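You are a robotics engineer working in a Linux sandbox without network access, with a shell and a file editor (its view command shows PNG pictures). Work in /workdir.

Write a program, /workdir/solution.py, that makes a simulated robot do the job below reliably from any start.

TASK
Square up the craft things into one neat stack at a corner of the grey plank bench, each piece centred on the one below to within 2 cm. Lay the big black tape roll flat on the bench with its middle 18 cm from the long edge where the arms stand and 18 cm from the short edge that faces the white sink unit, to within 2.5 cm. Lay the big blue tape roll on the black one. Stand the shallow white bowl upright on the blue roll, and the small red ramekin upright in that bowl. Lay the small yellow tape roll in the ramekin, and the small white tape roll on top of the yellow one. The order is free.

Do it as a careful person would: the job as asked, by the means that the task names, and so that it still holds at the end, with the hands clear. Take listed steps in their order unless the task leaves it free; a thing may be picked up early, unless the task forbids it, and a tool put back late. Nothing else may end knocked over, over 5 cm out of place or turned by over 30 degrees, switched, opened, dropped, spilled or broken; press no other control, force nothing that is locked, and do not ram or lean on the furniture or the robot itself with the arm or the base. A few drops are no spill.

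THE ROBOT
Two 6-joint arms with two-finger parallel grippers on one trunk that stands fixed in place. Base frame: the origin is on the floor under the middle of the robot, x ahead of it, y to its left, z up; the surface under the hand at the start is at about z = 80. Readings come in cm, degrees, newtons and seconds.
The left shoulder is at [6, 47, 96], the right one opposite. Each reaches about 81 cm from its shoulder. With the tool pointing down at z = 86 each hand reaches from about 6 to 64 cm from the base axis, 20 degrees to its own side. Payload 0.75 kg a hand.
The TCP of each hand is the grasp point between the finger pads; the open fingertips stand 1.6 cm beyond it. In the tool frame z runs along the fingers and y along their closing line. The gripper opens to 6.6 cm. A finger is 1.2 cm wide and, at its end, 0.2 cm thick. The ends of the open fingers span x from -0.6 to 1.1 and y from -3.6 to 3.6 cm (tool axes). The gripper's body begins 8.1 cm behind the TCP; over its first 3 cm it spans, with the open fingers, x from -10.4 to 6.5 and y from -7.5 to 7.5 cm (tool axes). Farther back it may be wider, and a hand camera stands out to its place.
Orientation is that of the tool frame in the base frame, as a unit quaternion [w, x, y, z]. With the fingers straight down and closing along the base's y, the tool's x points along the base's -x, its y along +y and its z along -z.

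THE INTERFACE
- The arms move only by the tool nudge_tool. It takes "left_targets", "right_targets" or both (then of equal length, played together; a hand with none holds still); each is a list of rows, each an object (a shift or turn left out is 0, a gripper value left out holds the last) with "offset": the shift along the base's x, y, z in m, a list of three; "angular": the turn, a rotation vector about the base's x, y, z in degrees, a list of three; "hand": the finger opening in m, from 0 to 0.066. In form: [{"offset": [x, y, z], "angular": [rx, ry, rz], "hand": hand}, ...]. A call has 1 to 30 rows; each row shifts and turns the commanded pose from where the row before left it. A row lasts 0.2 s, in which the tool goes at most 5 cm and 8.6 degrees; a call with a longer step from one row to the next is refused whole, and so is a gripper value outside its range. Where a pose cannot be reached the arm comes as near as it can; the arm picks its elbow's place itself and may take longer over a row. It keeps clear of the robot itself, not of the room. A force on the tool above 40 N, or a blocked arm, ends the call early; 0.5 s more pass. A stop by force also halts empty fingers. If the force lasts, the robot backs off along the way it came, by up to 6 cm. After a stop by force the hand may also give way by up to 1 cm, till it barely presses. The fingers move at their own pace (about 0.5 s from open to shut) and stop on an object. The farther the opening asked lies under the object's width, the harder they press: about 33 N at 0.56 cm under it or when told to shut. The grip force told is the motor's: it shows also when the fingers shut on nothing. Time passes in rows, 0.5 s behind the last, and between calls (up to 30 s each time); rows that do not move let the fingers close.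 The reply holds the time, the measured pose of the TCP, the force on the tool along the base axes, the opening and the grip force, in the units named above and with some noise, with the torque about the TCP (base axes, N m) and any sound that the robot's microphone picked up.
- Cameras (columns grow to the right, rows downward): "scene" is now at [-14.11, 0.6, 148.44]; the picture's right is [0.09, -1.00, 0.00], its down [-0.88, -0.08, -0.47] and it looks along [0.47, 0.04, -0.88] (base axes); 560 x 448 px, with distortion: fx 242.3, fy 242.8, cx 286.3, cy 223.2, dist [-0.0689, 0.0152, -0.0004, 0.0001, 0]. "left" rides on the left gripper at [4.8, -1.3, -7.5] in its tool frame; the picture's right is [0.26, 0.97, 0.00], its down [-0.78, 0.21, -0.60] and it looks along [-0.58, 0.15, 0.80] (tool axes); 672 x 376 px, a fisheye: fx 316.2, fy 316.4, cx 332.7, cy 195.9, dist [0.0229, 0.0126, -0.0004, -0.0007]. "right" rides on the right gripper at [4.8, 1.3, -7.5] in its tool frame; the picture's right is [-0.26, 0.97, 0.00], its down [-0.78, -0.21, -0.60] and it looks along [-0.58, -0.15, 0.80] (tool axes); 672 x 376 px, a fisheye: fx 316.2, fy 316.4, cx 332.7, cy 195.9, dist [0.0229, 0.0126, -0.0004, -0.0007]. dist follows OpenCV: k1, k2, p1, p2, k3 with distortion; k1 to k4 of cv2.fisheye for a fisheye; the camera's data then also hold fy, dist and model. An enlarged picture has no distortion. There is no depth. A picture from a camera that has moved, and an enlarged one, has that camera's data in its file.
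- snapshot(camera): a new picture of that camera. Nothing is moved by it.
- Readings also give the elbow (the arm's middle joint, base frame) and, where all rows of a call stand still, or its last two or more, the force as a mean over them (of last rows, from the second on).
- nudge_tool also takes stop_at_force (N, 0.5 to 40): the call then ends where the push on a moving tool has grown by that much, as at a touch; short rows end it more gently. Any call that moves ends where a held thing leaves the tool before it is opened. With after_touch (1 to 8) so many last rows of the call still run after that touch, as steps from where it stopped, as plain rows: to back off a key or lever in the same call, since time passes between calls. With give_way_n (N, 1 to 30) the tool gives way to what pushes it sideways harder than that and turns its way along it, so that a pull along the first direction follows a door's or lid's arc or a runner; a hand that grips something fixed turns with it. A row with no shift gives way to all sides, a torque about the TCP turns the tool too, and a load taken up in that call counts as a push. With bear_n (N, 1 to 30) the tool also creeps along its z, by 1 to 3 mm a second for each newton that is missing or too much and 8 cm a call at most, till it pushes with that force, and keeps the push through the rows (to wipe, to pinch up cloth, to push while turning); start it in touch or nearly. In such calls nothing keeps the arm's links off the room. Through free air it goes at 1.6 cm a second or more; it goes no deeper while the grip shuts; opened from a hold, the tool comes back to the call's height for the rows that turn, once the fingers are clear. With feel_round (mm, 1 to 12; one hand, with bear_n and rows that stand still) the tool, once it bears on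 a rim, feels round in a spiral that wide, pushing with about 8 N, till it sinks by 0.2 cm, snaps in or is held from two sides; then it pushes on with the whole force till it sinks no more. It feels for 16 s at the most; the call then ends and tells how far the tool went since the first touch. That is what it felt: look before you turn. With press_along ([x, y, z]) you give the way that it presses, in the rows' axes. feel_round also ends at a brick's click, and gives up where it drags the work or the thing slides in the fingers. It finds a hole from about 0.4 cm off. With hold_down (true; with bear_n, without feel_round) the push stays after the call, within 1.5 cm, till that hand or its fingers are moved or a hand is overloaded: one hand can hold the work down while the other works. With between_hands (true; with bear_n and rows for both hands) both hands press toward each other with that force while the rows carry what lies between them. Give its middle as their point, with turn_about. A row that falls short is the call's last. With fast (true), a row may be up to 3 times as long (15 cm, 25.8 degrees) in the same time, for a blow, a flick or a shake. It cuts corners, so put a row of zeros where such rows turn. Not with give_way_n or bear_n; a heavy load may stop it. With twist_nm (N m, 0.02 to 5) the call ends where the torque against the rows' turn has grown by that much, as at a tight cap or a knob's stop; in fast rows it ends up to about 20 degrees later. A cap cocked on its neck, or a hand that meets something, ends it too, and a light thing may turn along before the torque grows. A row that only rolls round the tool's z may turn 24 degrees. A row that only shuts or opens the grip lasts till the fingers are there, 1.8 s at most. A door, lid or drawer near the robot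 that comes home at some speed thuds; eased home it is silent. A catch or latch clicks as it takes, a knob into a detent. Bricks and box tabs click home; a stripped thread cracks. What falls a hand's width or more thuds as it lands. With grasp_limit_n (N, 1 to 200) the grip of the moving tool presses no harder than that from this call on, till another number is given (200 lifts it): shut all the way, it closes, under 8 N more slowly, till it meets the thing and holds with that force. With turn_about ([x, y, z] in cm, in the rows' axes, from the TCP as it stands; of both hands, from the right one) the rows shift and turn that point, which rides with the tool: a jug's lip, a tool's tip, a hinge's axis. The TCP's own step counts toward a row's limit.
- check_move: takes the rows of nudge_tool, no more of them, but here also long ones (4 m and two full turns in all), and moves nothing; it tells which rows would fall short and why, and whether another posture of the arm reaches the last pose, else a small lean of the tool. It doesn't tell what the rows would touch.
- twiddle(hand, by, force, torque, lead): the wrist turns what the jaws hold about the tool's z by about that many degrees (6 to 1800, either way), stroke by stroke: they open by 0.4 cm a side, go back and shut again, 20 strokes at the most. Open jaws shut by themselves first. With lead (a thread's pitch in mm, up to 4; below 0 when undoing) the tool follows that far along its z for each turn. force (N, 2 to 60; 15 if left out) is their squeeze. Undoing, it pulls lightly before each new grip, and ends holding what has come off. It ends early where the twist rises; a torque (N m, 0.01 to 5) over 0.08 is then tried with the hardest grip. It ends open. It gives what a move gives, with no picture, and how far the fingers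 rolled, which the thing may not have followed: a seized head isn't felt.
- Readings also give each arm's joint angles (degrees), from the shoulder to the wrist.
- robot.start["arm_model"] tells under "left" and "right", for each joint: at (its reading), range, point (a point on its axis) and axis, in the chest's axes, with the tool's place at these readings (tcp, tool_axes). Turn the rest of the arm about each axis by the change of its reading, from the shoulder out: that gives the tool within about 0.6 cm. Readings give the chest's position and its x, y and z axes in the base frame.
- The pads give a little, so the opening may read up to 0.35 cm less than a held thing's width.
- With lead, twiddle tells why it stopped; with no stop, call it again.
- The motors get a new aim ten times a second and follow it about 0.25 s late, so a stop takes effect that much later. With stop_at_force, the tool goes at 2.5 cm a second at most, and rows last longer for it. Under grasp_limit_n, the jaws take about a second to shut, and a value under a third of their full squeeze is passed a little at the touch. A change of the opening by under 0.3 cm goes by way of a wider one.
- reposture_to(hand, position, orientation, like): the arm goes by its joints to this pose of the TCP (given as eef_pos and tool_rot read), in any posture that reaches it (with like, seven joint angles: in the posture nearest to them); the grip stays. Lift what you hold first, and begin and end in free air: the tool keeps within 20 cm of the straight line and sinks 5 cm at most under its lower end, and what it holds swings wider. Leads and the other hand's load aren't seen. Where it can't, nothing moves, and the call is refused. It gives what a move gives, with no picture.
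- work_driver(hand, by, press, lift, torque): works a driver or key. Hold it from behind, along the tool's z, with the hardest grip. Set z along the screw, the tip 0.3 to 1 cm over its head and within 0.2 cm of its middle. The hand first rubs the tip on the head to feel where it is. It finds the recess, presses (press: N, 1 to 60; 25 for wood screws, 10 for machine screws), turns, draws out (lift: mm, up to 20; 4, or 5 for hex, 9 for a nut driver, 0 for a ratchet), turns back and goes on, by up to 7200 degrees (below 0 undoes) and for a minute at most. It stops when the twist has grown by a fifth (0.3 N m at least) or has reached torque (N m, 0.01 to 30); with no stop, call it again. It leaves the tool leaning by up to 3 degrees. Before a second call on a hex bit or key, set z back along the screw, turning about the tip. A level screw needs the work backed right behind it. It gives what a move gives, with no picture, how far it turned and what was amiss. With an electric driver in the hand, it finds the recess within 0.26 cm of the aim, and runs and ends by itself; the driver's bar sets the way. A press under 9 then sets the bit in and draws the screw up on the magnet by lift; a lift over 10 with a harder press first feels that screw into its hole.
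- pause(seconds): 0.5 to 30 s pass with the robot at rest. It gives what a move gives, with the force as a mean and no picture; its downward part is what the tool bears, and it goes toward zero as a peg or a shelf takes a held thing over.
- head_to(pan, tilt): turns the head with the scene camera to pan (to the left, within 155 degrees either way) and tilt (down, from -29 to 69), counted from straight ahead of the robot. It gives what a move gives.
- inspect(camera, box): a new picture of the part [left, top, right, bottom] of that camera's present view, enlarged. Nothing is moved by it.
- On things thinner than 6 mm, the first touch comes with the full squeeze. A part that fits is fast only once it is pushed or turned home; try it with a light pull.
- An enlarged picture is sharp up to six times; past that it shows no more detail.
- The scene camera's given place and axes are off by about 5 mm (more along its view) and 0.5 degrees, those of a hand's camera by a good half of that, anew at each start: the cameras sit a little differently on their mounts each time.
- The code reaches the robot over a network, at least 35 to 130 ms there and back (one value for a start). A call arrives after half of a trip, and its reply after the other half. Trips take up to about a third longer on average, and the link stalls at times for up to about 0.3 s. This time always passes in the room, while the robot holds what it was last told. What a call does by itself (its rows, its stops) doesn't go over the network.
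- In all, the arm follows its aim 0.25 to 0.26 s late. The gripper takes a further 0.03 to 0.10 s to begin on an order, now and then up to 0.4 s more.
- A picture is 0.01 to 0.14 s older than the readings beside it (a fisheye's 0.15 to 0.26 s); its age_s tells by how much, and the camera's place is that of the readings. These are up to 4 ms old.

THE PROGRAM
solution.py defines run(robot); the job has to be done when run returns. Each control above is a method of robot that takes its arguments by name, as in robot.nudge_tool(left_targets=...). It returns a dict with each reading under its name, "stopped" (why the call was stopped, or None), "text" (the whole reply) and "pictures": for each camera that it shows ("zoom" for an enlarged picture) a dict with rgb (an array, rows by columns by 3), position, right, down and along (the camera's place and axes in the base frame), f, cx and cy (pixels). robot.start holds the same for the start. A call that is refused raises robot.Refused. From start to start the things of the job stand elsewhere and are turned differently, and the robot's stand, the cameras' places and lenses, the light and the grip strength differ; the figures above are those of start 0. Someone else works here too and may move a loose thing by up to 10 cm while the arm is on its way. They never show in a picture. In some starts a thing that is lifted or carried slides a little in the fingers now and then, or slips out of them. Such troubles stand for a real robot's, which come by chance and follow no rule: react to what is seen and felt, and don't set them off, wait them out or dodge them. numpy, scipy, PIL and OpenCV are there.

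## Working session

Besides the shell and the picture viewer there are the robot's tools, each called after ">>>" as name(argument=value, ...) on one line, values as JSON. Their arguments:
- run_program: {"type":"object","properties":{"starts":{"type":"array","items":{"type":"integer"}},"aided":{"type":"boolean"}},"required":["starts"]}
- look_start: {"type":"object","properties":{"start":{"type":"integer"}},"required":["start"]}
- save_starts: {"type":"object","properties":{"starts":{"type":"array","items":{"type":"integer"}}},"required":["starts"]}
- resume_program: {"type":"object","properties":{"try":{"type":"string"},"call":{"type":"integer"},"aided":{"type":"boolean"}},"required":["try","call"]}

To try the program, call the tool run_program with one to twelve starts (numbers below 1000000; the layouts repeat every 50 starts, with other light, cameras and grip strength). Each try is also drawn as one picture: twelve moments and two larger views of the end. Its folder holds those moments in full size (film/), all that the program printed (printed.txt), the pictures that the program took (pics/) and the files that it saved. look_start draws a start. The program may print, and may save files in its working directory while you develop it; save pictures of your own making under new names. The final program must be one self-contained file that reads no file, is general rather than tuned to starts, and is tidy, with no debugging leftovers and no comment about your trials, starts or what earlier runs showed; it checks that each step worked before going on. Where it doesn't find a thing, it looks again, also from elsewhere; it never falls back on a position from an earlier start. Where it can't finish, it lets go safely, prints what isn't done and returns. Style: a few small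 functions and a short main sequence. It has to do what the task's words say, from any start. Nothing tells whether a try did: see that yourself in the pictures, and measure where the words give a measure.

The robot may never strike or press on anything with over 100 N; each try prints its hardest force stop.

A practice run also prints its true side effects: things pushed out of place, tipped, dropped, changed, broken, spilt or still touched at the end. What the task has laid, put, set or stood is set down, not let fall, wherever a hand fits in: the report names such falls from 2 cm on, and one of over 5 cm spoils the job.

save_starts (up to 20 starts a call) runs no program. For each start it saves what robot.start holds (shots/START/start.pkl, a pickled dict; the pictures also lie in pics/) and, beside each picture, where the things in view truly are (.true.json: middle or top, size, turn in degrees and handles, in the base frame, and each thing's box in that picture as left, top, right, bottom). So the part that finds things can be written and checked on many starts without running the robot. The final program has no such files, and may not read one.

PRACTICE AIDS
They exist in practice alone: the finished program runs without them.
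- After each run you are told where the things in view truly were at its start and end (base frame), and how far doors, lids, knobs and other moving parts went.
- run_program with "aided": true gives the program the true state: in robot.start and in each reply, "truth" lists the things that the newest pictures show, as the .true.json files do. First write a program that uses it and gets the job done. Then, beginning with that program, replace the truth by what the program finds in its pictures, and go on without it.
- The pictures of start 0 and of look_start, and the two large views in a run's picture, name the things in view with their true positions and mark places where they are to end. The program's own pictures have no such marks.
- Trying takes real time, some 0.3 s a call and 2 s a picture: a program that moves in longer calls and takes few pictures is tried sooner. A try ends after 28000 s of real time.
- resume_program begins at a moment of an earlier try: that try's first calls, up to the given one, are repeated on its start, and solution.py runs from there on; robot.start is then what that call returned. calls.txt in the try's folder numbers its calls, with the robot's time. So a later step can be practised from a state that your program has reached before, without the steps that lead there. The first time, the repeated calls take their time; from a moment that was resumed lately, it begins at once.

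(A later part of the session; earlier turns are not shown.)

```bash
    Returns the cost of both moves, the plan for the first, and the spot.
    """
    radius, options = PIECES[name].radius, []
    later = {**poses, **finished_stack(goal, ORDER[:ORDER.index(name) + 1])}
    steps = np.arange(radius + 4, 47, 3.5)
    for foot in grid(steps, steps, 0).reshape(-1, 3) + goal - CORNER_TO_GOAL:
        spot = standing(name, foot)
        room = min(apart(foot, pose.top) - radius - PIECES[other].radius for other, pose in poses.items() if other != name)
        behind = foot[0] > goal[0] and abs(foot[1] - goal[1] * (foot[0] + 13) / (goal[0] + 13)) < radius + 8
        if room > 2.5 and radius + 11 < apart(foot, goal) < 33 and not behind:
            first = plan_move(arms, name, poses[name], spot, poses)
            second = plan_move(arms, name, spot, later[name], later)
            options.append((first.cost + second.cost + apart(foot, poses[name].top) / 30, first, spot))
    return min(options, key=lambda option: option[0], default=(np.inf, None, None))

EOF
cat > src/p3.py <<'EOF'

# ---------------------------------------------------------------- the bench

class Bench:
    """What the scene camera knows: the goal, and the pose of each piece."""

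    def __init__(self, robot, arms):
        self.robot, self.arms = robot, arms
        self.poses, self.offsets, self.zooms, self.lift = {}, [], [], np.zeros(3)
        self.goal = self.overview = None

    def picture(self, reply, camera):
        return View(reply['pictures'][camera], reply['pictures'][camera]['position'] + self.lift)

    def aim(self, pan, tilt):
        self.robot.head_to(pan=pan, tilt=tilt)
        self.overview, self.zooms = self.picture(self.robot.snapshot(camera='scene'), 'scene'), []

    def zoom(self, points, margin):
        """An enlarged picture that holds the points."""
        pixels = self.overview.project(points).reshape(-1, 2)
        size = np.array(self.overview.free.shape[::-1])
        half = size * max(1 / 12, *((np.ptp(pixels, axis=0) / 2 + margin) / size).clip(0, .5))
        middle = np.clip((pixels.min(0) + pixels.max(0)) / 2, half, size - half)
        box = [int(edge) for edge in np.r_[middle - half, middle + half]]
        return self.picture(self.robot.inspect(camera='scene', box=box), 'zoom')

    def measure(self, name, guess, spread, tilt, share=.5):
        """The pose of a piece near a guess, from a close picture; None if it is not there."""
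        rim = guess.top + (PIECES[name].radius + 3) * circle(UP, 8)
        view = next((view for view in self.zooms if view.shows(view.project(rim)).all()), None)
        if view is None:
            view = self.zoom(rim, 0)
            self.zooms.append(view)
        pose = locate(view, {name: guess}, spread, tilt, share)
        return pose if pose and has_colour(view, name, pose) else None

    def search(self, name):
        """Look for a piece all over the working part of the bench."""
        corner = self.goal - CORNER_TO_GOAL
        tops = corner + grid(np.arange(0, 64, .4), np.arange(0, 72, .4), PIECES[name].height).reshape(-1, 3)
        if self.area is None:
            self.area = self.zoom(tops, 20)
        found = (self.measure(name, guess, (1.5, 1.5, 2), 4) for guess in candidates(self.area, name, tops))
        return next(filter(None, found), None)

    def begin(self):
        """Find the corner and the pieces, and learn how high the scene camera sees the bench."""
        for pan, tilt in ((0, 50), (-12, 55), (8, 45)):
            self.aim(pan, tilt)
            corner = find_corner(self.overview)
            if corner is not None:
                break
        else:
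            raise Mishap('the corner of the bench was not found')
        self.goal, self.area = corner + CORNER_TO_GOAL, None
        found = {name: self.search(name) for name in ORDER}
        heights = [pose.top[2] - PIECES[name].height for name, pose in found.items() if pose]
        self.lift = (BENCH_Z - np.median(heights or [BENCH_Z])) * UP
        self.poses = {name: Pose(pose.top + self.lift, pose.up) for name, pose in found.items() if pose}
        self.overview.eye = self.overview.eye + self.lift
        self.goal = find_corner(self.overview) + CORNER_TO_GOAL

    def survey(self):
        """Bring all poses up to date, from the top of the stack down. A covered piece keeps its pose."""
        self.zooms, self.area = [], None
        for name, above in zip(ORDER[::-1], [None] + ORDER[:0:-1]):
            known = self.poses.get(name)
            if known and above and name.endswith('roll') and rests_on(above, self.poses, seat_of(name, known), 3):
                continue
            pose = known and self.measure(name, known, (2, 2, 1.5), 6) or self.search(name)
            if not pose:
                raise Mishap(f'the {name} was not found')
            self.poses[name] = settled(name, pose, self.poses, self.overview.eye)

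    def built(self):
        """How many pieces of the stack stand right."""
        foot, within = self.goal, 1.6
        for count, name in enumerate(ORDER):
            if not rests_on(name, self.poses, foot, within):
                return count
            foot, within = seat_of(name, self.poses[name]), 1.5
        return len(ORDER)

    def target(self, name):
        """The pose that a piece is to have on the stack as it now stands. Both small rolls go mid-ramekin."""
        index = ORDER.index(name)
        foot = seat_of(ORDER[index - 1], self.poses[ORDER[index - 1]]) if index else self.goal
        if name == 'white roll':
            foot = np.r_[self.poses['ramekin'].top[:2], foot[2]]
        return standing(name, foot)


def rests_on(name, poses, foot, within):
    miss = poses[name].top - standing(name, foot).top
    return apart(miss, 0) < within and abs(miss[2]) < 1 and angle(poses[name].up, UP) < 6


def settled(name, pose, poses, eye):
    """A picture tells depth least well: slide a level piece along the line of sight to the height where it rests."""
    stacked = finished_stack(BENCH_Z * UP, ORDER)[name].top[2]
    for height in (BENCH_Z + PIECES[name].height, stacked):
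        if abs(pose.top[2] - height) < 1 and angle(pose.up, UP) < 4:
            return Pose(eye + (pose.top - eye) * (height - eye[2]) / (pose.top[2] - eye[2]), UP)
    return pose


# ---------------------------------------------------------------- handling

def park(bench, arm):
    """Take the empty hand up and out of the scene camera's way."""
    arm.load = None
    arm.follow([(arm.pos + (arm.headroom(arm.pos, arm.rot, bench.poses) + 1) * UP, arm.rot)])
    arm.twist = np.eye(3)
    for each in bench.arms:
        each.shift = np.median(bench.offsets or [np.zeros(3)], axis=0)
    arm.travel(arm.shoulder + (15, 0, 15), DOWN, bench.poses)


def pick(bench, name, plan):
    """Look at a piece with the hand's camera, from afar and from close by, and take hold of it."""
    arm, hold, pose = plan.arm, HOLDS[name], bench.poses[name]
    pos, rot = grasp_pose(name, pose, *plan.grip, plan.pick_yaw)
    above = pos + (hold.depth + 2) * pose.up
    lookout = pose.top - rot @ (-1.5, -.4 * hold.wall * plan.grip[0], 8)
    arm.grip(6.6)
    for station, spread in ((lookout, (3, 3, 1.5)), (above, (1, 1, .8))):
        if station is lookout:
            arm.travel(station, rot, bench.poses)
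        else:
            arm.travel(station + UP, rot, bench.poses)
            arm.settle(station, rot, .3)
        seen = locate(arm.view(), {name: pose}, spread, 5)
        if not seen:
            raise Mishap(f'the {name} is not where it was')
        arm.register(seen, pose)
    bench.offsets.append(arm.shift)
    arm.grip(hold.loose)
    if not (arm.settle(above, rot) and arm.settle(pos, rot)):
        raise Mishap(f'the fingers met something on their way to the {name}')
    arm.grip(hold.tight)
    arm.load = name
    if not arm.holds():
        raise Mishap(f'the fingers missed the {name}')
    return (pose.top - pos) @ rot, pose.up @ rot


def place(bench, name, plan, in_hand, target):
    """Carry the held piece over its target, line it up by sight, and set it down."""
    arm, hold = plan.arm, HOLDS[name]
    pos, rot = grasp_pose(name, target, *plan.grip, plan.place_yaw)

    def held():
        return Pose(arm.pos + arm.rot @ in_hand[0], arm.rot @ in_hand[1])

    under = {other: pose for other, pose in bench.poses.items() if other != name and apart(pose.top, target.top) < 4}
    rim = max([pose.top[2] for pose in under.values()] + [BENCH_Z]) - (target.top[2] - PIECES[name].height)
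    arm.follow([(arm.pos + (arm.headroom(arm.pos, arm.rot, {**bench.poses, name: held()}) + .5) * UP, arm.rot)])
    arm.travel(pos + (rim + 2.5) * UP, rot, {**bench.poses, name: held()})
    for height, spread in ((rim + 2.2, (2.5, 2.5, 1.5)), (1 if hold.wall else rim + .8, (1, 1, 1))):
        arm.settle(pos + (arm.pos[2] - pos[2]) * UP, rot, .5)
        arm.settle(pos + height * UP, rot, .3)
        if hold.wall:
            bench.zooms = []
            seen = bench.measure(name, held(), spread, 8, .35)
            if seen:
                arm.register(held(), seen)
        elif under:
            seen = locate(arm.view(), {other: under[other] for other in ('bowl', 'ramekin')}, spread, 5, .4)
            if seen:
                arm.register(seen, under['ramekin'])
    arm.settle(pos + height * UP, rot)
    if height > 2:
        arm.settle(pos + UP, rot)
    arm.follow([(pos - .15 * UP, rot)])
    arm.load = None
    arm.grip(hold.loose)
    bench.poses[name] = target


def next_move(bench):
    """Choose which piece goes where next: (name, plan, target), or None if the stack is done."""
    count, poses, arms, goal = bench.built(), bench.poses, bench.arms, bench.goal
    if count == len(ORDER):
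        return None
    name = ORDER[count]
    target = bench.target(name)
    after = {**poses, name: target}
    for later in sorted(ORDER[count + 1:], key=lambda other: -poses[other].top[2]):
        crowds = apart(poses[later].top, target.top) < PIECES[later].radius + PIECES[name].radius + 2
        now, then = (min(grasp_costs(arm, later, poses[later], state)[0].min() for arm in arms) for state in (poses, after))
        if crowds or then > now + 2.5:
            cost, plan, spot = plan_stopover(arms, later, poses, goal)
            if cost < np.inf:
                return later, plan, spot
    direct = plan_move(arms, name, poses[name], target, poses)
    if direct.cost > 10:
        cost, plan, spot = plan_stopover(arms, name, poses, goal)
        if cost + 5 < direct.cost:
            return name, plan, spot
    if direct.cost == np.inf:
        raise Mishap(f'no arm can take the {name} to the stack')
    return name, direct, target


def run(robot):
    arms = [Arm(robot, 'left'), Arm(robot, 'right')]
    bench = Bench(robot, arms)
    for arm in arms:
        park(bench, arm)
    bench.begin()
    for _ in range(16):
        bench.survey()
        move = next_move(bench)
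        if not move:
            print('The stack is done.')
            return
        name, plan, target = move
        try:
            place(bench, name, plan, pick(bench, name, plan), target)
        except Mishap as mishap:
            print(mishap)
            plan.arm.load = None
            plan.arm.grip(HOLDS[name].loose)
        park(bench, plan.arm)
EOF
cat > build.sh <<'EOF'
cd /workdir; cat src/p1.py src/p2.py src/p3.py > sol.py; if [ "$1" = dev ]; then cat sol.py src/dev.py > solution.py; else cp sol.py solution.py; fi
EOF
cat > src/dev.py <<'EOF'


# ---- practice logging
import pickle,traceback,time
np.set_printoptions(suppress=True,linewidth=200,precision=2)
LOG=[];TXT=[];STATE={'truth':None,'stage':'','t':0}
def say(*a): TXT.append('%4.0f '%STATE['t']+' '.join(str(x) for x in a))
class Spy:
    def __init__(s,robot): s.r=robot; s.start=robot.start; s.Refused=robot.Refused
    def __getattr__(s,k):
        f=getattr(s.r,k)
        def g(**kw):
            r=f(**kw)
            if r.get('pictures'): STATE['truth']=r.get('truth'); [p.__setitem__('truth',r.get('truth')) for p in r['pictures'].values()]
            if r.get('t'): STATE['t']=r['t']
            if r.get('stopped'): say('STOPPED',r['stopped']); print('STOPPED',STATE['stage'],str(r['stopped'])[:150])
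            if 'sound' in r.get('text','') or 'thud' in r.get('text',''): say('SOUND',[l for l in r['text'].split('\n') if 'sound' in l or 'thud' in l])
            return r
        return g
_fit,_locate,_pick,_place,_next,_run,_reg,_grip,_survey=fit,locate,pick,place,next_move,run,Arm.register,Arm.grip,Bench.survey
def fit(*a,**k):
    STATE['fit']=r=_fit(*a,**k); return r
def locate(view,guesses,spread,tilt,share=.5):
    r=_locate(view,guesses,spread,tilt,share); f=STATE['fit']; g=list(guesses.values())[-1]
    LOG.append(dict(stage=STATE['stage'],cam=view.cam,eye=view.eye,axes=view.axes,free=np.packbits(view.free>.5),guesses={k:tuple(v) for k,v in guesses.items()},spread=spread,tilt=tilt,share=share,fit=f,ok=bool(r),t=STATE['t']))
    say('   #%d'%(len(LOG)-1),STATE['stage'],'hand' if view.cam.get('model') else 'zoom',list(guesses),'d',f[0]-g.top,'up',(f[1]@g.up)[:2],'q %.2f/%.2f'%f[2:],'' if r else 'FAIL')
    return r
def pick(b,name,plan):
    STATE['stage']='pick'; r=_pick(b,name,plan); say('  picked, shift',plan.arm.shift,'twist',rotvec(plan.arm.twist)); return r
def place(b,name,plan,h,t):
    STATE['stage']='place'; _place(b,name,plan,h,t); say('  placed, shift',plan.arm.shift,'twist',rotvec(plan.arm.twist),'miss',plan.arm.pos-grasp_pose(name,t,*plan.grip,plan.place_yaw)[0])
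def next_move(b):
    t=time.time(); m=_next(b); STATE['bench']=b
    say('built',b.built(),'goal',b.goal,{k[:3]:p.top.round(1).tolist() for k,p in b.poses.items()})
    if m: say('MOVE',m[0],m[1].arm.side,'cost %.1f'%m[1].cost,[int(x) for x in m[1].grip],'yaw %.0f %.0f'%m[1][3:],'to',m[2].top,'%.1fs'%(time.time()-t)); STATE.setdefault('moves',[]).append(m[0][:3]+m[1].arm.side[0].upper()+str(m[1].grip[1])+('*' if apart(m[2].top,b.goal)>5 else ''))
    return m
def grip(s,o):
    b=s.opening; _grip(s,o); say('  grip',o,b,'->',s.opening,'at',s.pos)
Arm.grip=grip
def survey(s): STATE['stage']='survey'; _survey(s)
Bench.survey=survey
def run(robot):
    spy=Spy(robot)
    try: _run(spy)
    except Exception: print(traceback.format_exc()[-600:])
    print(' '.join(STATE.get('moves',[])))
    open('log.txt','w').write('\n'.join(TXT)+'\n'); pickle.dump(LOG,open('log.pkl','wb'))
EOF
bash build.sh dev; cat > t8.py <<'EOF'
from sol import *
import sol,pickle,json,glob,time
from lib import things
np.set_printoptions(suppress=True,linewidth=200,precision=2)
N={'black':'black roll','blue':'blue roll','bowl':'bowl','ramekin':'ramekin','yellow':'yellow roll','white':'white roll'}
class R: pass
R.start=pickle.load(open('shots/0/start.pkl','rb')); arms=[Arm(R,'left'),Arm(R,'right')]
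GY={13:-15,29:-15,33:-25,47:-25}
def layout(s):
    tr=sum([json.load(open(f))['things'] for f in glob.glob(f'shots/{s}/pics/*.true.json')],[]); b=[t for t in tr if t['name']=='bench top']
    return {N[k]:Pose(c,UP) for k,c in things(tr).items()},np.r_[np.array(b[0]['top'][:2])-[24.5,62],80] if b else np.array([38.,GY[s],80])
if __name__=='__main__':
  for s in range(50):
    b=Bench(R,arms); b.poses,b.goal=layout(s); out=[]; t=time.time()
    for k in range(12):
        try: m=next_move(b)
        except Mishap as e: out.append(str(e)); break
        if not m: break
        out.append('%s%s%d%s(%.0f)'%(m[0][:3],m[1].arm.side[0].upper(),m[1].grip[1],'*' if apart(m[2].top,b.goal)>5 else '',m[1].cost)); b.poses[m[0]]=m[2]
    print(s,b.goal[:2],' '.join(out),'%.1fs'%(time.time()-t))
EOF
python3 t8.py
```

```text
0 [ 38. -10.] blaR10(1) bluR5(0) bowL15(3) ramR30(4) yelL0*(0) yelR0(0) whiR5(2) 1.1s
1 [38.  0.] blaL10(1) bluR20(2) whiR0*(0) bowL10(1) ramL45(8) yelL10(3) whiR10(4) 0.5s
2 [ 38. -25.] blaR0(0) bluR15(1) whiR0*(0) bowR35(7) ramR35(6) yelR5(2) whiR0(0) 0.8s
3 [ 38. -15.] blaR0(0) bluR10(1) bowL30(5) ramR40(6) yelL0*(0) yelR0(0) whiR0(0) 1.1s
4 [38.  0.] blaL10(1) bluR15(2) bowL10(2) ramL30(4) yelL10(3) whiR10(5) 0.2s
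5 [43. -5.] blaR20(2) bluR20(2) whiR0*(0) bowL30(5) ramL40(8) yelL0*(1) yelR10(6) whiR10(4) 1.7s
6 [ 38. -25.] blaR0(0) bluR5(1) bowR20(3) ramR40(6) yelR0(0) whiR5(1) 0.2s
7 [38.  0.] blaL10(1) bluR15(1) bowL10(1) ramL25(4) yelL10(3) whiR10(4) 0.2s
8 [38.  0.] blaL10(1) bluR15(1) bowL10(1) ramL20(2) yelL10(3) whiR10(5) 0.2s
9 [ 38. -10.] blaR15(1) bluR25(3) bowL20(3) ramR35(5) yelL0*(0) yelR0(0) whiR0(1) 1.1s
10 [38. -5.] blaL15(1) bluR10(1) bowL20(3) ramL40(6) yelL15(9) whiR10(4) 0.2s
11 [38. -5.] blaL15(2) bluR35(5) bowL5(1) ramL35(6) yelL15(9) whiR5(1) 0.2s
12 [ 38. -10.] blaR0(0) bluR5(0) bowL20(3) ramR30(4) yelL0*(0) yelR0(0) whiR5(2) 1.1s
13 [ 38. -15.] blaR0(0) bluR0(0) bowR30(5) ramR35(6) yelL0*(0) yelR0(0) whiR5(2) 1.1s
14 [38. -5.] blaL15(2) bluR25(3) whiR0*(0) bowL15(2) ramL35(5) yelL15(9) whiR5(2) 0.6s
15 [38. -5.] blaL15(2) bluR10(1) whiR0*(0) bowL5(1) ramL35(5) yelL15(9) whiR5(2) 0.7s
16 [ 38. -10.] blaR5(0) bluR25(3) bowL20(3) ramR30(4) yelL0*(0) yelR0(0) whiR0(0) 1.0s
17 [ 38. -15.] blaR0(0) bluR15(1) whiR0*(0) bowL35(6) ramR30(4) yelL0*(0) yelR5(2) whiR0(0) 1.4s
18 [38. -5.] blaL15(2) bluR25(3) bowL20(3) ramL30(4) yelL15(9) whiR10(4) 0.2s
19 [43. -5.] blaL25(3) bluR35(5) bowL20(3) ramL35(5) yelL0*(1) yelR10(6) whiR10(3) 1.0s
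20 [ 38. -10.] blaR0(0) bluR20(2) bowL15(3) ramR35(5) yelL0*(0) yelR0(0) whiR5(3) 1.0s
21 [ 38. -15.] blaR5(0) bluR5(1) bowL30(5) ramR40(6) yelL0*(0) yelR0(0) whiR0(1) 1.1s
22 [38. -5.] blaR10(1) bluR20(2) whiR0*(0) bowL15(2) ramL25(3) yelL15(9) whiR5(2) 0.6s
23 [38. -5.] blaR5(0) bluR10(1) bowL5(1) ramR40(7) yelL15(9) whiR5(1) 0.2s
24 [38.  5.] blaL0(0) bluR20(2) whiR0*(0) bowL5(1) ramL40(7) yelL5(1) whiL5(2) 0.5s
25 [38. -5.] blaL15(2) bluR15(1) whiR0*(0) bowL15(2) ramR45(8) yelL15(9) whiR5(2) 0.6s
26 [38.  0.] blaL10(0) bluR15(1) bowL10(1) ramL40(7) yelL10(3) whiR10(4) 0.2s
27 [38. -5.] blaL15(2) bluR15(1) whiR0*(0) bowL15(2) ramL25(3) yelL15(9) whiR5(2) 0.6s
28 [ 38. -15.] blaR0(0) bluR0(0) whiR0*(0) bowL30(5) ramR35(5) yelL0*(0) yelR5(2) whiR0(0) 1.2s
29 [ 38. -15.] blaR0(0) bluR0(0) whiR0*(0) bowR10(2) ramR40(7) yelL0*(0) yelR5(2) whiR0(0) 1.3s
30 [ 38. -10.] blaR0(0) bluR20(2) whiR0*(0) bowL20(3) ramR20(2) yelL0*(0) yelR10(5) whiR0(0) 1.3s
31 [ 38. -15.] blaR5(0) bluR10(1) bowL35(6) ramR40(6) yelL0*(0) yelR0(0) whiR5(2) 1.0s
32 [ 43. -10.] blaR5(0) bluR35(5) whiR0*(0) bowL25(4) ramR30(6) yelL0*(1) yelR5(1) whiR5(2) 1.4s
33 [ 38. -25.] blaR10(1) bluR10(1) bowL10*(2) bowR5(0) ramR40(6) yelL0*(0) yelR0(0) whiR0(2) 1.8s
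34 [ 38. -15.] blaR5(0) bluR25(4) bowL35(6) ramR30(5) yelL0*(0) yelR0(0) whiR0(1) 1.1s
35 [ 38. -15.] blaR0(0) bluR20(2) bowL35(6) ramR40(6) yelL0*(0) yelR0(0) whiR0(1) 1.0s
36 [38. -5.] blaR10(1) bluR15(1) whiR0*(0) bowL5(1) ramR30(5) yelL15(9) whiR5(2) 0.6s
37 [38.  0.] blaL10(0) bluR15(1) bowL10(1) ramL40(7) yelL10(3) whiR10(5) 0.2s
38 [ 38. -10.] blaR15(1) bluR25(3) bowL25(4) ramR20(2) yelL0*(0) yelR0(0) whiR0(0) 1.1s
39 [ 38. -10.] blaR0(0) bluR20(2) bowL20(3) ramR30(4) yelL0*(0) yelR0(0) whiR0(0) 1.1s
40 [43.  0.] blaL15(1) bluR40(7) bowL10(2) ramL35(7) yelL15(7) whiR15(8) 0.2s
41 [38.  0.] blaL10(1) bluR20(2) whiR0*(0) bowL10(1) ramL35(5) yelL10(3) whiR10(4) 0.9s
42 [38. -5.] blaL15(2) bluR40(7) whiR0*(0) bowL10(2) ramR25(5) yelL15(9) whiR5(2) 0.6s
43 [ 38. -15.] blaR0(0) bluR10(1) bowL30(5) ramR35(5) yelL0*(0) yelR0(0) whiR10(4) 1.1s
44 [ 38. -15.] blaR30(4) bluR25(3) bowL35(6) ramR35(6) yelL0*(0) yelR0(0) whiR0(1) 1.0s
45 [ 38. -15.] blaR10(1) bluR10(1) bowL30(5) ramR40(6) yelL0*(0) yelR0(0) whiR5(1) 1.0s
46 [ 38. -10.] blaR5(0) bluR15(1) bowL35(6) ramR35(5) yelL0*(0) yelR0(0) whiR5(1) 1.0s
47 [ 38. -25.] blaR0(0) bluR0(0) bowL20*(4) bowR10(1) ramR40(7) yelR5(3) whiR0(2) 0.3s
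48 [43. -5.] blaL20(3) bluR40(7) ramL35*(5) whiR0*(0) bowL30(5) ramL30(4) yelL0*(1) yelR10(6) whiR10(4) 1.7s
49 [38. -5.] blaR0(0) bluR25(3) whiR0*(0) bowL10(2) ramR40(6) yelL15(9) whiR5(2) 0.4s
```

>>> run_program(starts=[0], aided=true)

```text
start 0: the program ran to its end; ended at 313 s after 230 calls; force stops 0; side effects: none; picture: runs/013_start0/film.png
truly, at the start (base frame, cm): duct tape middle [33.2, 4.2, 82.4], turned 131.0 degrees; bench top top [62.5, 52.0, 80.0], turned -90.0 degrees; masking tape middle [54.5, -22.4, 81.2], turned -2.0 degrees; shallow bowl middle [53.2, 24.1, 82.2], turned -1.0 degrees; ramekin middle [58.7, -5.5, 82.3], turned -38.0 degrees; dish top [53.2, 24.1, 80.5], turned -1.0 degrees; insulating tape middle [32.9, 25.5, 80.9], turned 161.0 degrees; ramekin top [58.7, -5.5, 80.8], turned -38.0 degrees; insulating tape middle [33.1, -24.1, 80.9], turned -68.0 degrees
truly, at the end (base frame, cm): duct tape middle [38.5, -10.0, 82.4], turned 128.0 degrees; bench top top [62.5, 52.0, 80.0], turned -90.0 degrees; masking tape middle [38.4, -10.0, 86.0], turned 16.0 degrees; shallow bowl middle [38.7, -10.2, 89.5], turned 25.0 degrees; ramekin middle [38.5, -10.3, 90.1], turned -6.0 degrees; dish top [38.7, -10.2, 87.8], turned 25.0 degrees; insulating tape middle [38.6, -10.1, 89.5], turned 89.0 degrees; ramekin top [38.5, -10.3, 88.6], turned -6.0 degrees; insulating tape middle [38.7, -9.8, 91.4], turned -75.0 degrees
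truly, parts that move: air pump dial turns from 0 (shut) to 90 (open) degrees: 0 at the start, 0 to 0 on the way, 0 at the end
the white roll is not where it was
The stack is done.
blaR10 bluR5 bowL20 ramR30 yelL0* yelR5 whiR5 whiR15
```

```bash
cd /workdir; cut -c1-190 runs/013_start0/log.txt | grep -v "survey zoom.*[0-9]/1.00 $" | head -120
```

```text
  13    #0  zoom ['black roll'] d [ 2.13 -0.76 -2.2 ] up [0.01 0.  ] q 0.82/1.00 
  13    #1  zoom ['black roll'] d [-0.1  -0.26 -0.05] up [0. 0.] q 1.00/1.00 
  13    #2  zoom ['blue roll'] d [ 0.12 -0.09 -0.29] up [0.   0.01] q 1.00/1.00 
  13    #3  zoom ['bowl'] d [ 0.1  -0.14 -0.11] up [0. 0.] q 1.00/1.00 
  13    #4  zoom ['ramekin'] d [-0.04  0.04  0.17] up [-0.03  0.01] q 0.72/1.00 
  13    #5  zoom ['yellow roll'] d [ 0.22  0.25 -0.39] up [-0.  0.] q 0.99/1.00 
  13    #6  zoom ['white roll'] d [-0.26 -0.07  0.02] up [0. 0.] q 1.00/1.00 
  13 built 0 goal [ 38.5 -10.3  80. ] {'bla': [33.2, 3.8, 84.8], 'blu': [54.4, -22.7, 82.5], 'bow': [53.0, 23.5, 84.3], 'ram': [58.8, -5.9, 84.6], 'yel': [32.9, 25.0, 81.9], 'whi': [33.1, -2
  13 MOVE black roll right cost 0.7 [-1, 10] yaw 47 48 to [ 38.5 -10.3  84.8] 0.0s
  18   grip 6.6 6.61 -> 6.61 at [ 20.88 -47.25 112.5 ]
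  23    #13 pick hand ['black roll'] d [ 0.38  0.38 -0.71] up [-0.02  0.02] q 0.83/0.83 
  27    #14 pick hand ['black roll'] d [ 0.06 -0.09 -0.01] up [ 0. -0.] q 0.59/0.59 
  29   grip 4.2 6.61 -> 4.19 at [36.86  0.87 87.53]
  33   grip 0 4.19 -> 1.84 at [36.8   0.78 83.43]
  33   picked, shift [-0.31 -0.41  0.67] twist [0.91 0.98 0.  ]
  39    #15 place zoom ['black roll'] d [0.44 0.1  0.09] up [0.01 0.  ] q 0.76/1.00 
  40    #16 place zoom ['black roll'] d [ 0.    0.02 -0.01] up [0. 0.] q 0.73/1.00 
  43   grip 4.2 1.81 -> 4.19 at [ 42.19 -13.2   83.57]
  43   placed, shift [ 0.12 -0.28  0.73] twist [ 0.87  1.34 -0.  ] miss [-0.05  0.04  0.11]
  49 built 1 goal [ 38.5 -10.3  80. ] {'bla': [38.5, -10.3, 84.8], 'blu': [54.4, -22.7, 82.5], 'bow': [53.0, 23.5, 84.3], 'ram': [58.7, -5.9, 84.6], 'yel': [32.9, 25.0, 81.9], 'whi': [33.1, 
  49 MOVE blue roll right cost 0.3 [-1, 5] yaw 27 49 to [ 38.51 -10.3   87.3 ] 0.0s
  52   grip 6.6 4.19 -> 6.62 at [ 21.18 -46.94 113.88]
  57    #23 pick hand ['blue roll'] d [ 0.13 -0.29  0.03] up [-0.01  0.02] q 0.85/0.86 
  61    #24 pick hand ['blue roll'] d [-0.01 -0.08  0.04] up [0. 0.] q 0.50/0.60 
  63   grip 4.0 6.62 -> 3.97 at [ 56.76 -26.8   85.  ]
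  68   grip 0 3.97 -> 1.73 at [ 56.77 -26.69  82.22]
  68   picked, shift [-0.35 -0.19  0.57] twist [1.26 0.49 0.  ]
  75    #25 place zoom ['blue roll'] d [ 0.56 -0.05  0.04] up [0.01 0.01] q 0.82/1.00 
  76    #26 place zoom ['blue roll'] d [ 0.01 -0.01  0.05] up [0. 0.] q 0.79/1.00 
  80   grip 4.0 1.73 -> 4.04 at [ 42.21 -13.16  87.1 ]
  80   placed, shift [ 0.22 -0.25  0.65] twist [ 0.59  1.14 -0.01] miss [-0.05 -0.   -0.03]
  86 built 2 goal [ 38.5 -10.3  80. ] {'bla': [38.5, -10.3, 84.8], 'blu': [38.4, -10.3, 87.3], 'bow': [53.0, 23.5, 84.3], 'ram': [58.7, -5.9, 84.6], 'yel': [32.9, 25.0, 81.9], 'whi': [33.1, 
  86 MOVE bowl left cost 2.7 [1, 20] yaw -41 -15 to [ 38.4  -10.28  91.6 ] 0.0s
  88   grip 6.6 6.6 -> 6.6 at [ 20.53  46.87 113.86]
  92    #32 pick hand ['bowl'] d [-0.03  0.38  0.37] up [-0.03 -0.01] q 0.69/0.69 
  96    #33 pick hand ['bowl'] d [ 0.01 -0.07  0.01] up [0.01 0.  ] q 0.46/0.46 
  98   grip 3.4 6.6 -> 3.41 at [57.34 28.36 87.07]
 102   grip 0 3.41 -> 0.4 at [57.39 28.26 83.61]
 102   picked, shift [-0.17 -0.57  0.23] twist [-0.36  1.57  0.  ]
 110    #34 place zoom ['bowl'] d [-1.51  1.54  0.35] up [-0.05  0.06] q 0.40/1.00 
 112    #35 place zoom ['bowl'] d [ 0.29  0.97 -0.57] up [ 0.01 -0.03] q 0.75/1.00 
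 118   grip 3.4 0.41 -> 3.41 at [40.21 -4.21 91.18]
 118   placed, shift [ 0.11  0.42 -0.15] twist [1.53 2.08 0.02] miss [-0.   -0.19  0.22]
 125 built 3 goal [ 38.5 -10.3  80. ] {'bla': [38.5, -10.3, 84.8], 'blu': [38.4, -10.3, 87.3], 'bow': [38.7, -10.5, 91.6], 'ram': [58.8, -5.9, 84.6], 'yel': [32.9, 25.0, 81.9], 'whi': [33.1,
 125 MOVE ramekin right cost 4.6 [-1, 30] yaw 23 63 to [ 38.7  -10.51  92.4 ] 0.0s
 127   grip 6.6 4.04 -> 6.61 at [ 20.95 -46.89 113.95]
 133    #40 pick hand ['ramekin'] d [-0.04 -0.01  0.35] up [-0.01  0.02] q 0.55/0.78 
 137    #41 pick hand ['ramekin'] d [ 0.05 -0.08  0.07] up [-0.02 -0.01] q 0.41/0.67 
 139   grip 2.4 6.61 -> 2.4 at [60.49 -9.61 87.56]
 145   grip 0 2.4 -> 0.54 at [60.46 -9.53 84.23]
 145   picked, shift [-0.21 -0.4   0.1 ] twist [ 0.69  1.73 -0.01]
 154    #42 place zoom ['ramekin'] d [ 0.68  0.1  -0.2 ] up [-0.05 -0.  ] q 0.59/1.00 
 158    #43 place zoom ['ramekin'] d [-0.    0.01 -0.04] up [-0.01 -0.  ] q 0.59/1.00 
 162   grip 2.4 0.51 -> 2.36 at [ 42.48 -12.44  91.87]
 162   placed, shift [ 0.5  -0.29  0.08] twist [ 1.25 -1.87  0.03] miss [ 0.09 -0.02  0.06]
 168 built 4 goal [ 38.5 -10.3  80. ] {'bla': [38.5, -10.3, 84.8], 'blu': [38.4, -10.3, 87.3], 'bow': [38.7, -10.5, 91.6], 'ram': [38.6, -10.5, 92.4], 'yel': [32.9, 25.0, 81.9], 'whi': [33.1
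 168 MOVE yellow roll left cost 0.3 [-1, 0] yaw -38 -93 to [27.6  3.3 81.9] 0.8s
 170   grip 6.6 3.41 -> 6.58 at [ 20.77  46.26 114.4 ]
 174    #48 pick hand ['yellow roll'] d [-0.17 -0.5   0.51] up [-0.03  0.02] q 0.94/0.97 
 177    #49 pick hand ['yellow roll'] d [-0.07 -0.03 -0.04] up [-0.  0.] q 0.96/1.00 
 178   grip 0 6.58 -> 0.0 at [33.18 24.76 84.59]
 186   grip 3.6 0.0 -> 1.56 at [33.33 24.73 82.22]
 186   picked, shift [ 0.2   0.02 -0.01] twist [0.95 1.87 0.  ]
 196   grip 0 1.66 -> 0.0 at [27.47  2.98 81.87]
 196   placed, shift [ 0.2   0.02 -0.01] twist [0.95 1.87 0.  ] miss [-0.11  0.1  -0.23]
 202 built 4 goal [ 38.5 -10.3  80. ] {'bla': [38.5, -10.3, 84.8], 'blu': [38.4, -10.3, 87.3], 'bow': [38.7, -10.5, 91.6], 'ram': [38.6, -10.5, 92.4], 'yel': [27.8, 3.6, 81.9], 'whi': [33.1,
 202 MOVE yellow roll right cost 0.6 [-1, 5] yaw 67 48 to [ 38.62 -10.5   90.5 ] 0.0s
 204   grip 6.6 2.36 -> 6.53 at [ 21.15 -47.12 113.54]
 210    #54 pick hand ['yellow roll'] d [ 0.09  0.03 -0.5 ] up [-0.02  0.01] q 0.99/1.00 
 214    #55 pick hand ['yellow roll'] d [ 0.08  0.02 -0.04] up [-0. -0.] q 0.93/1.00 
 216   grip 0 6.53 -> 0.0 at [27.87  3.98 84.87]
 226   grip 3.6 0.0 -> 1.02 at [27.81  3.84 82.24]
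 226   picked, shift [-0.19 -0.53  0.75] twist [ 0.62  1.48 -0.  ]
 233    #56 place hand ['bowl', 'ramekin'] d [-0.12 -0.12  0.2 ] up [-0.01  0.03] q 0.31/0.52 
 238    #57 place hand ['bowl', 'ramekin'] d [-0.01 -0.01  0.  ] up [-0.06 -0.01] q 0.33/0.50 
 243   grip 0 1.14 -> 0.0 at [ 38.84 -10.23  90.76]
 243   placed, shift [ 0.17 -0.46  0.53] twist [ 1.33  5.64 -0.07] miss [-0.02  0.01  0.03]
 250 built 5 goal [ 38.5 -10.3  80. ] {'bla': [38.5, -10.3, 84.8], 'blu': [38.4, -10.3, 87.3], 'bow': [38.7, -10.5, 91.6], 'ram': [38.7, -10.6, 92.4], 'yel': [38.6, -10.4, 90.5], 'whi': [33.
 250 MOVE white roll right cost 2.4 [-1, 5] yaw 25 48 to [ 38.71 -10.58  92.4 ] 0.0s
 252   grip 6.6 0.0 -> 6.61 at [ 21.11 -47.28 113.36]
 256    #62 pick hand ['white roll'] d [ 0.19 -0.23 -0.13] up [-0.01  0.02] q 1.00/1.00 
 260    #63 pick hand ['white roll'] d [1.22 0.54 0.66] up [-0.05 -0.1 ] q 0.15/0.97 FAIL
 262   grip 0 6.61 -> 0.01 at [ 33.39 -24.33  84.68]
 267    #64 survey zoom ['white roll'] d [ 1.1  -1.83  0.04] up [-0.03  0.18] q 0.19/1.00 FAIL
 267 built 5 goal [ 38.5 -10.3  80. ] {'bla': [38.5, -10.3, 84.8], 'blu': [38.4, -10.3, 87.3], 'bow': [38.7, -10.5, 91.6], 'ram': [38.7, -10.6, 92.4], 'yel': [38.6, -10.4, 90.5], 'whi': [39.
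 267 MOVE white roll right cost 8.8 [-1, 15] yaw 67 48 to [ 38.7  -10.58  92.4 ] 0.0s
 270   grip 6.6 0.01 -> 6.56 at [ 21.47 -46.95 112.29]
 274    #69 pick hand ['white roll'] d [ 0.11  0.01 -0.22] up [-0.01  0.02] q 0.99/1.00 
 279    #70 pick hand ['white roll'] d [ 0.05  0.   -0.01] up [-0. -0.] q 0.90/1.00 
 281   grip 0 6.56 -> 0.01 at [ 39.71 -21.6   84.63]
 293   grip 3.6 0.01 -> 1.22 at [ 40.1  -21.63  82.36]
 293   picked, shift [-0.27 -0.55  0.58] twist [ 1.    0.83 -0.  ]
 298    #71 place hand ['bowl', 'ramekin'] d [-0.08 -0.01  0.06] up [-0.02  0.02] q 0.31/0.52 
 300    #72 place hand ['bowl', 'ramekin'] d [ 0.05 -0.05 -0.01] up [ 0.01 -0.  ] q 0.29/0.50 
 307   grip 0 1.24 -> 0.0 at [ 38.91 -10.11  92.96]
 307   placed, shift [-0.17 -0.58  0.53] twist [2.   1.45 0.  ] miss [0.08 0.33 0.28]
 313 built 6 goal [ 38.5 -10.3  80. ] {'bla': [38.5, -10.3, 84.8], 'blu': [38.4, -10.3, 87.3], 'bow': [38.7, -10.5, 91.6], 'ram': [38.7, -10.6, 92.4], 'yel': [38.6, -10.4, 90.5], 'whi': [38.
```

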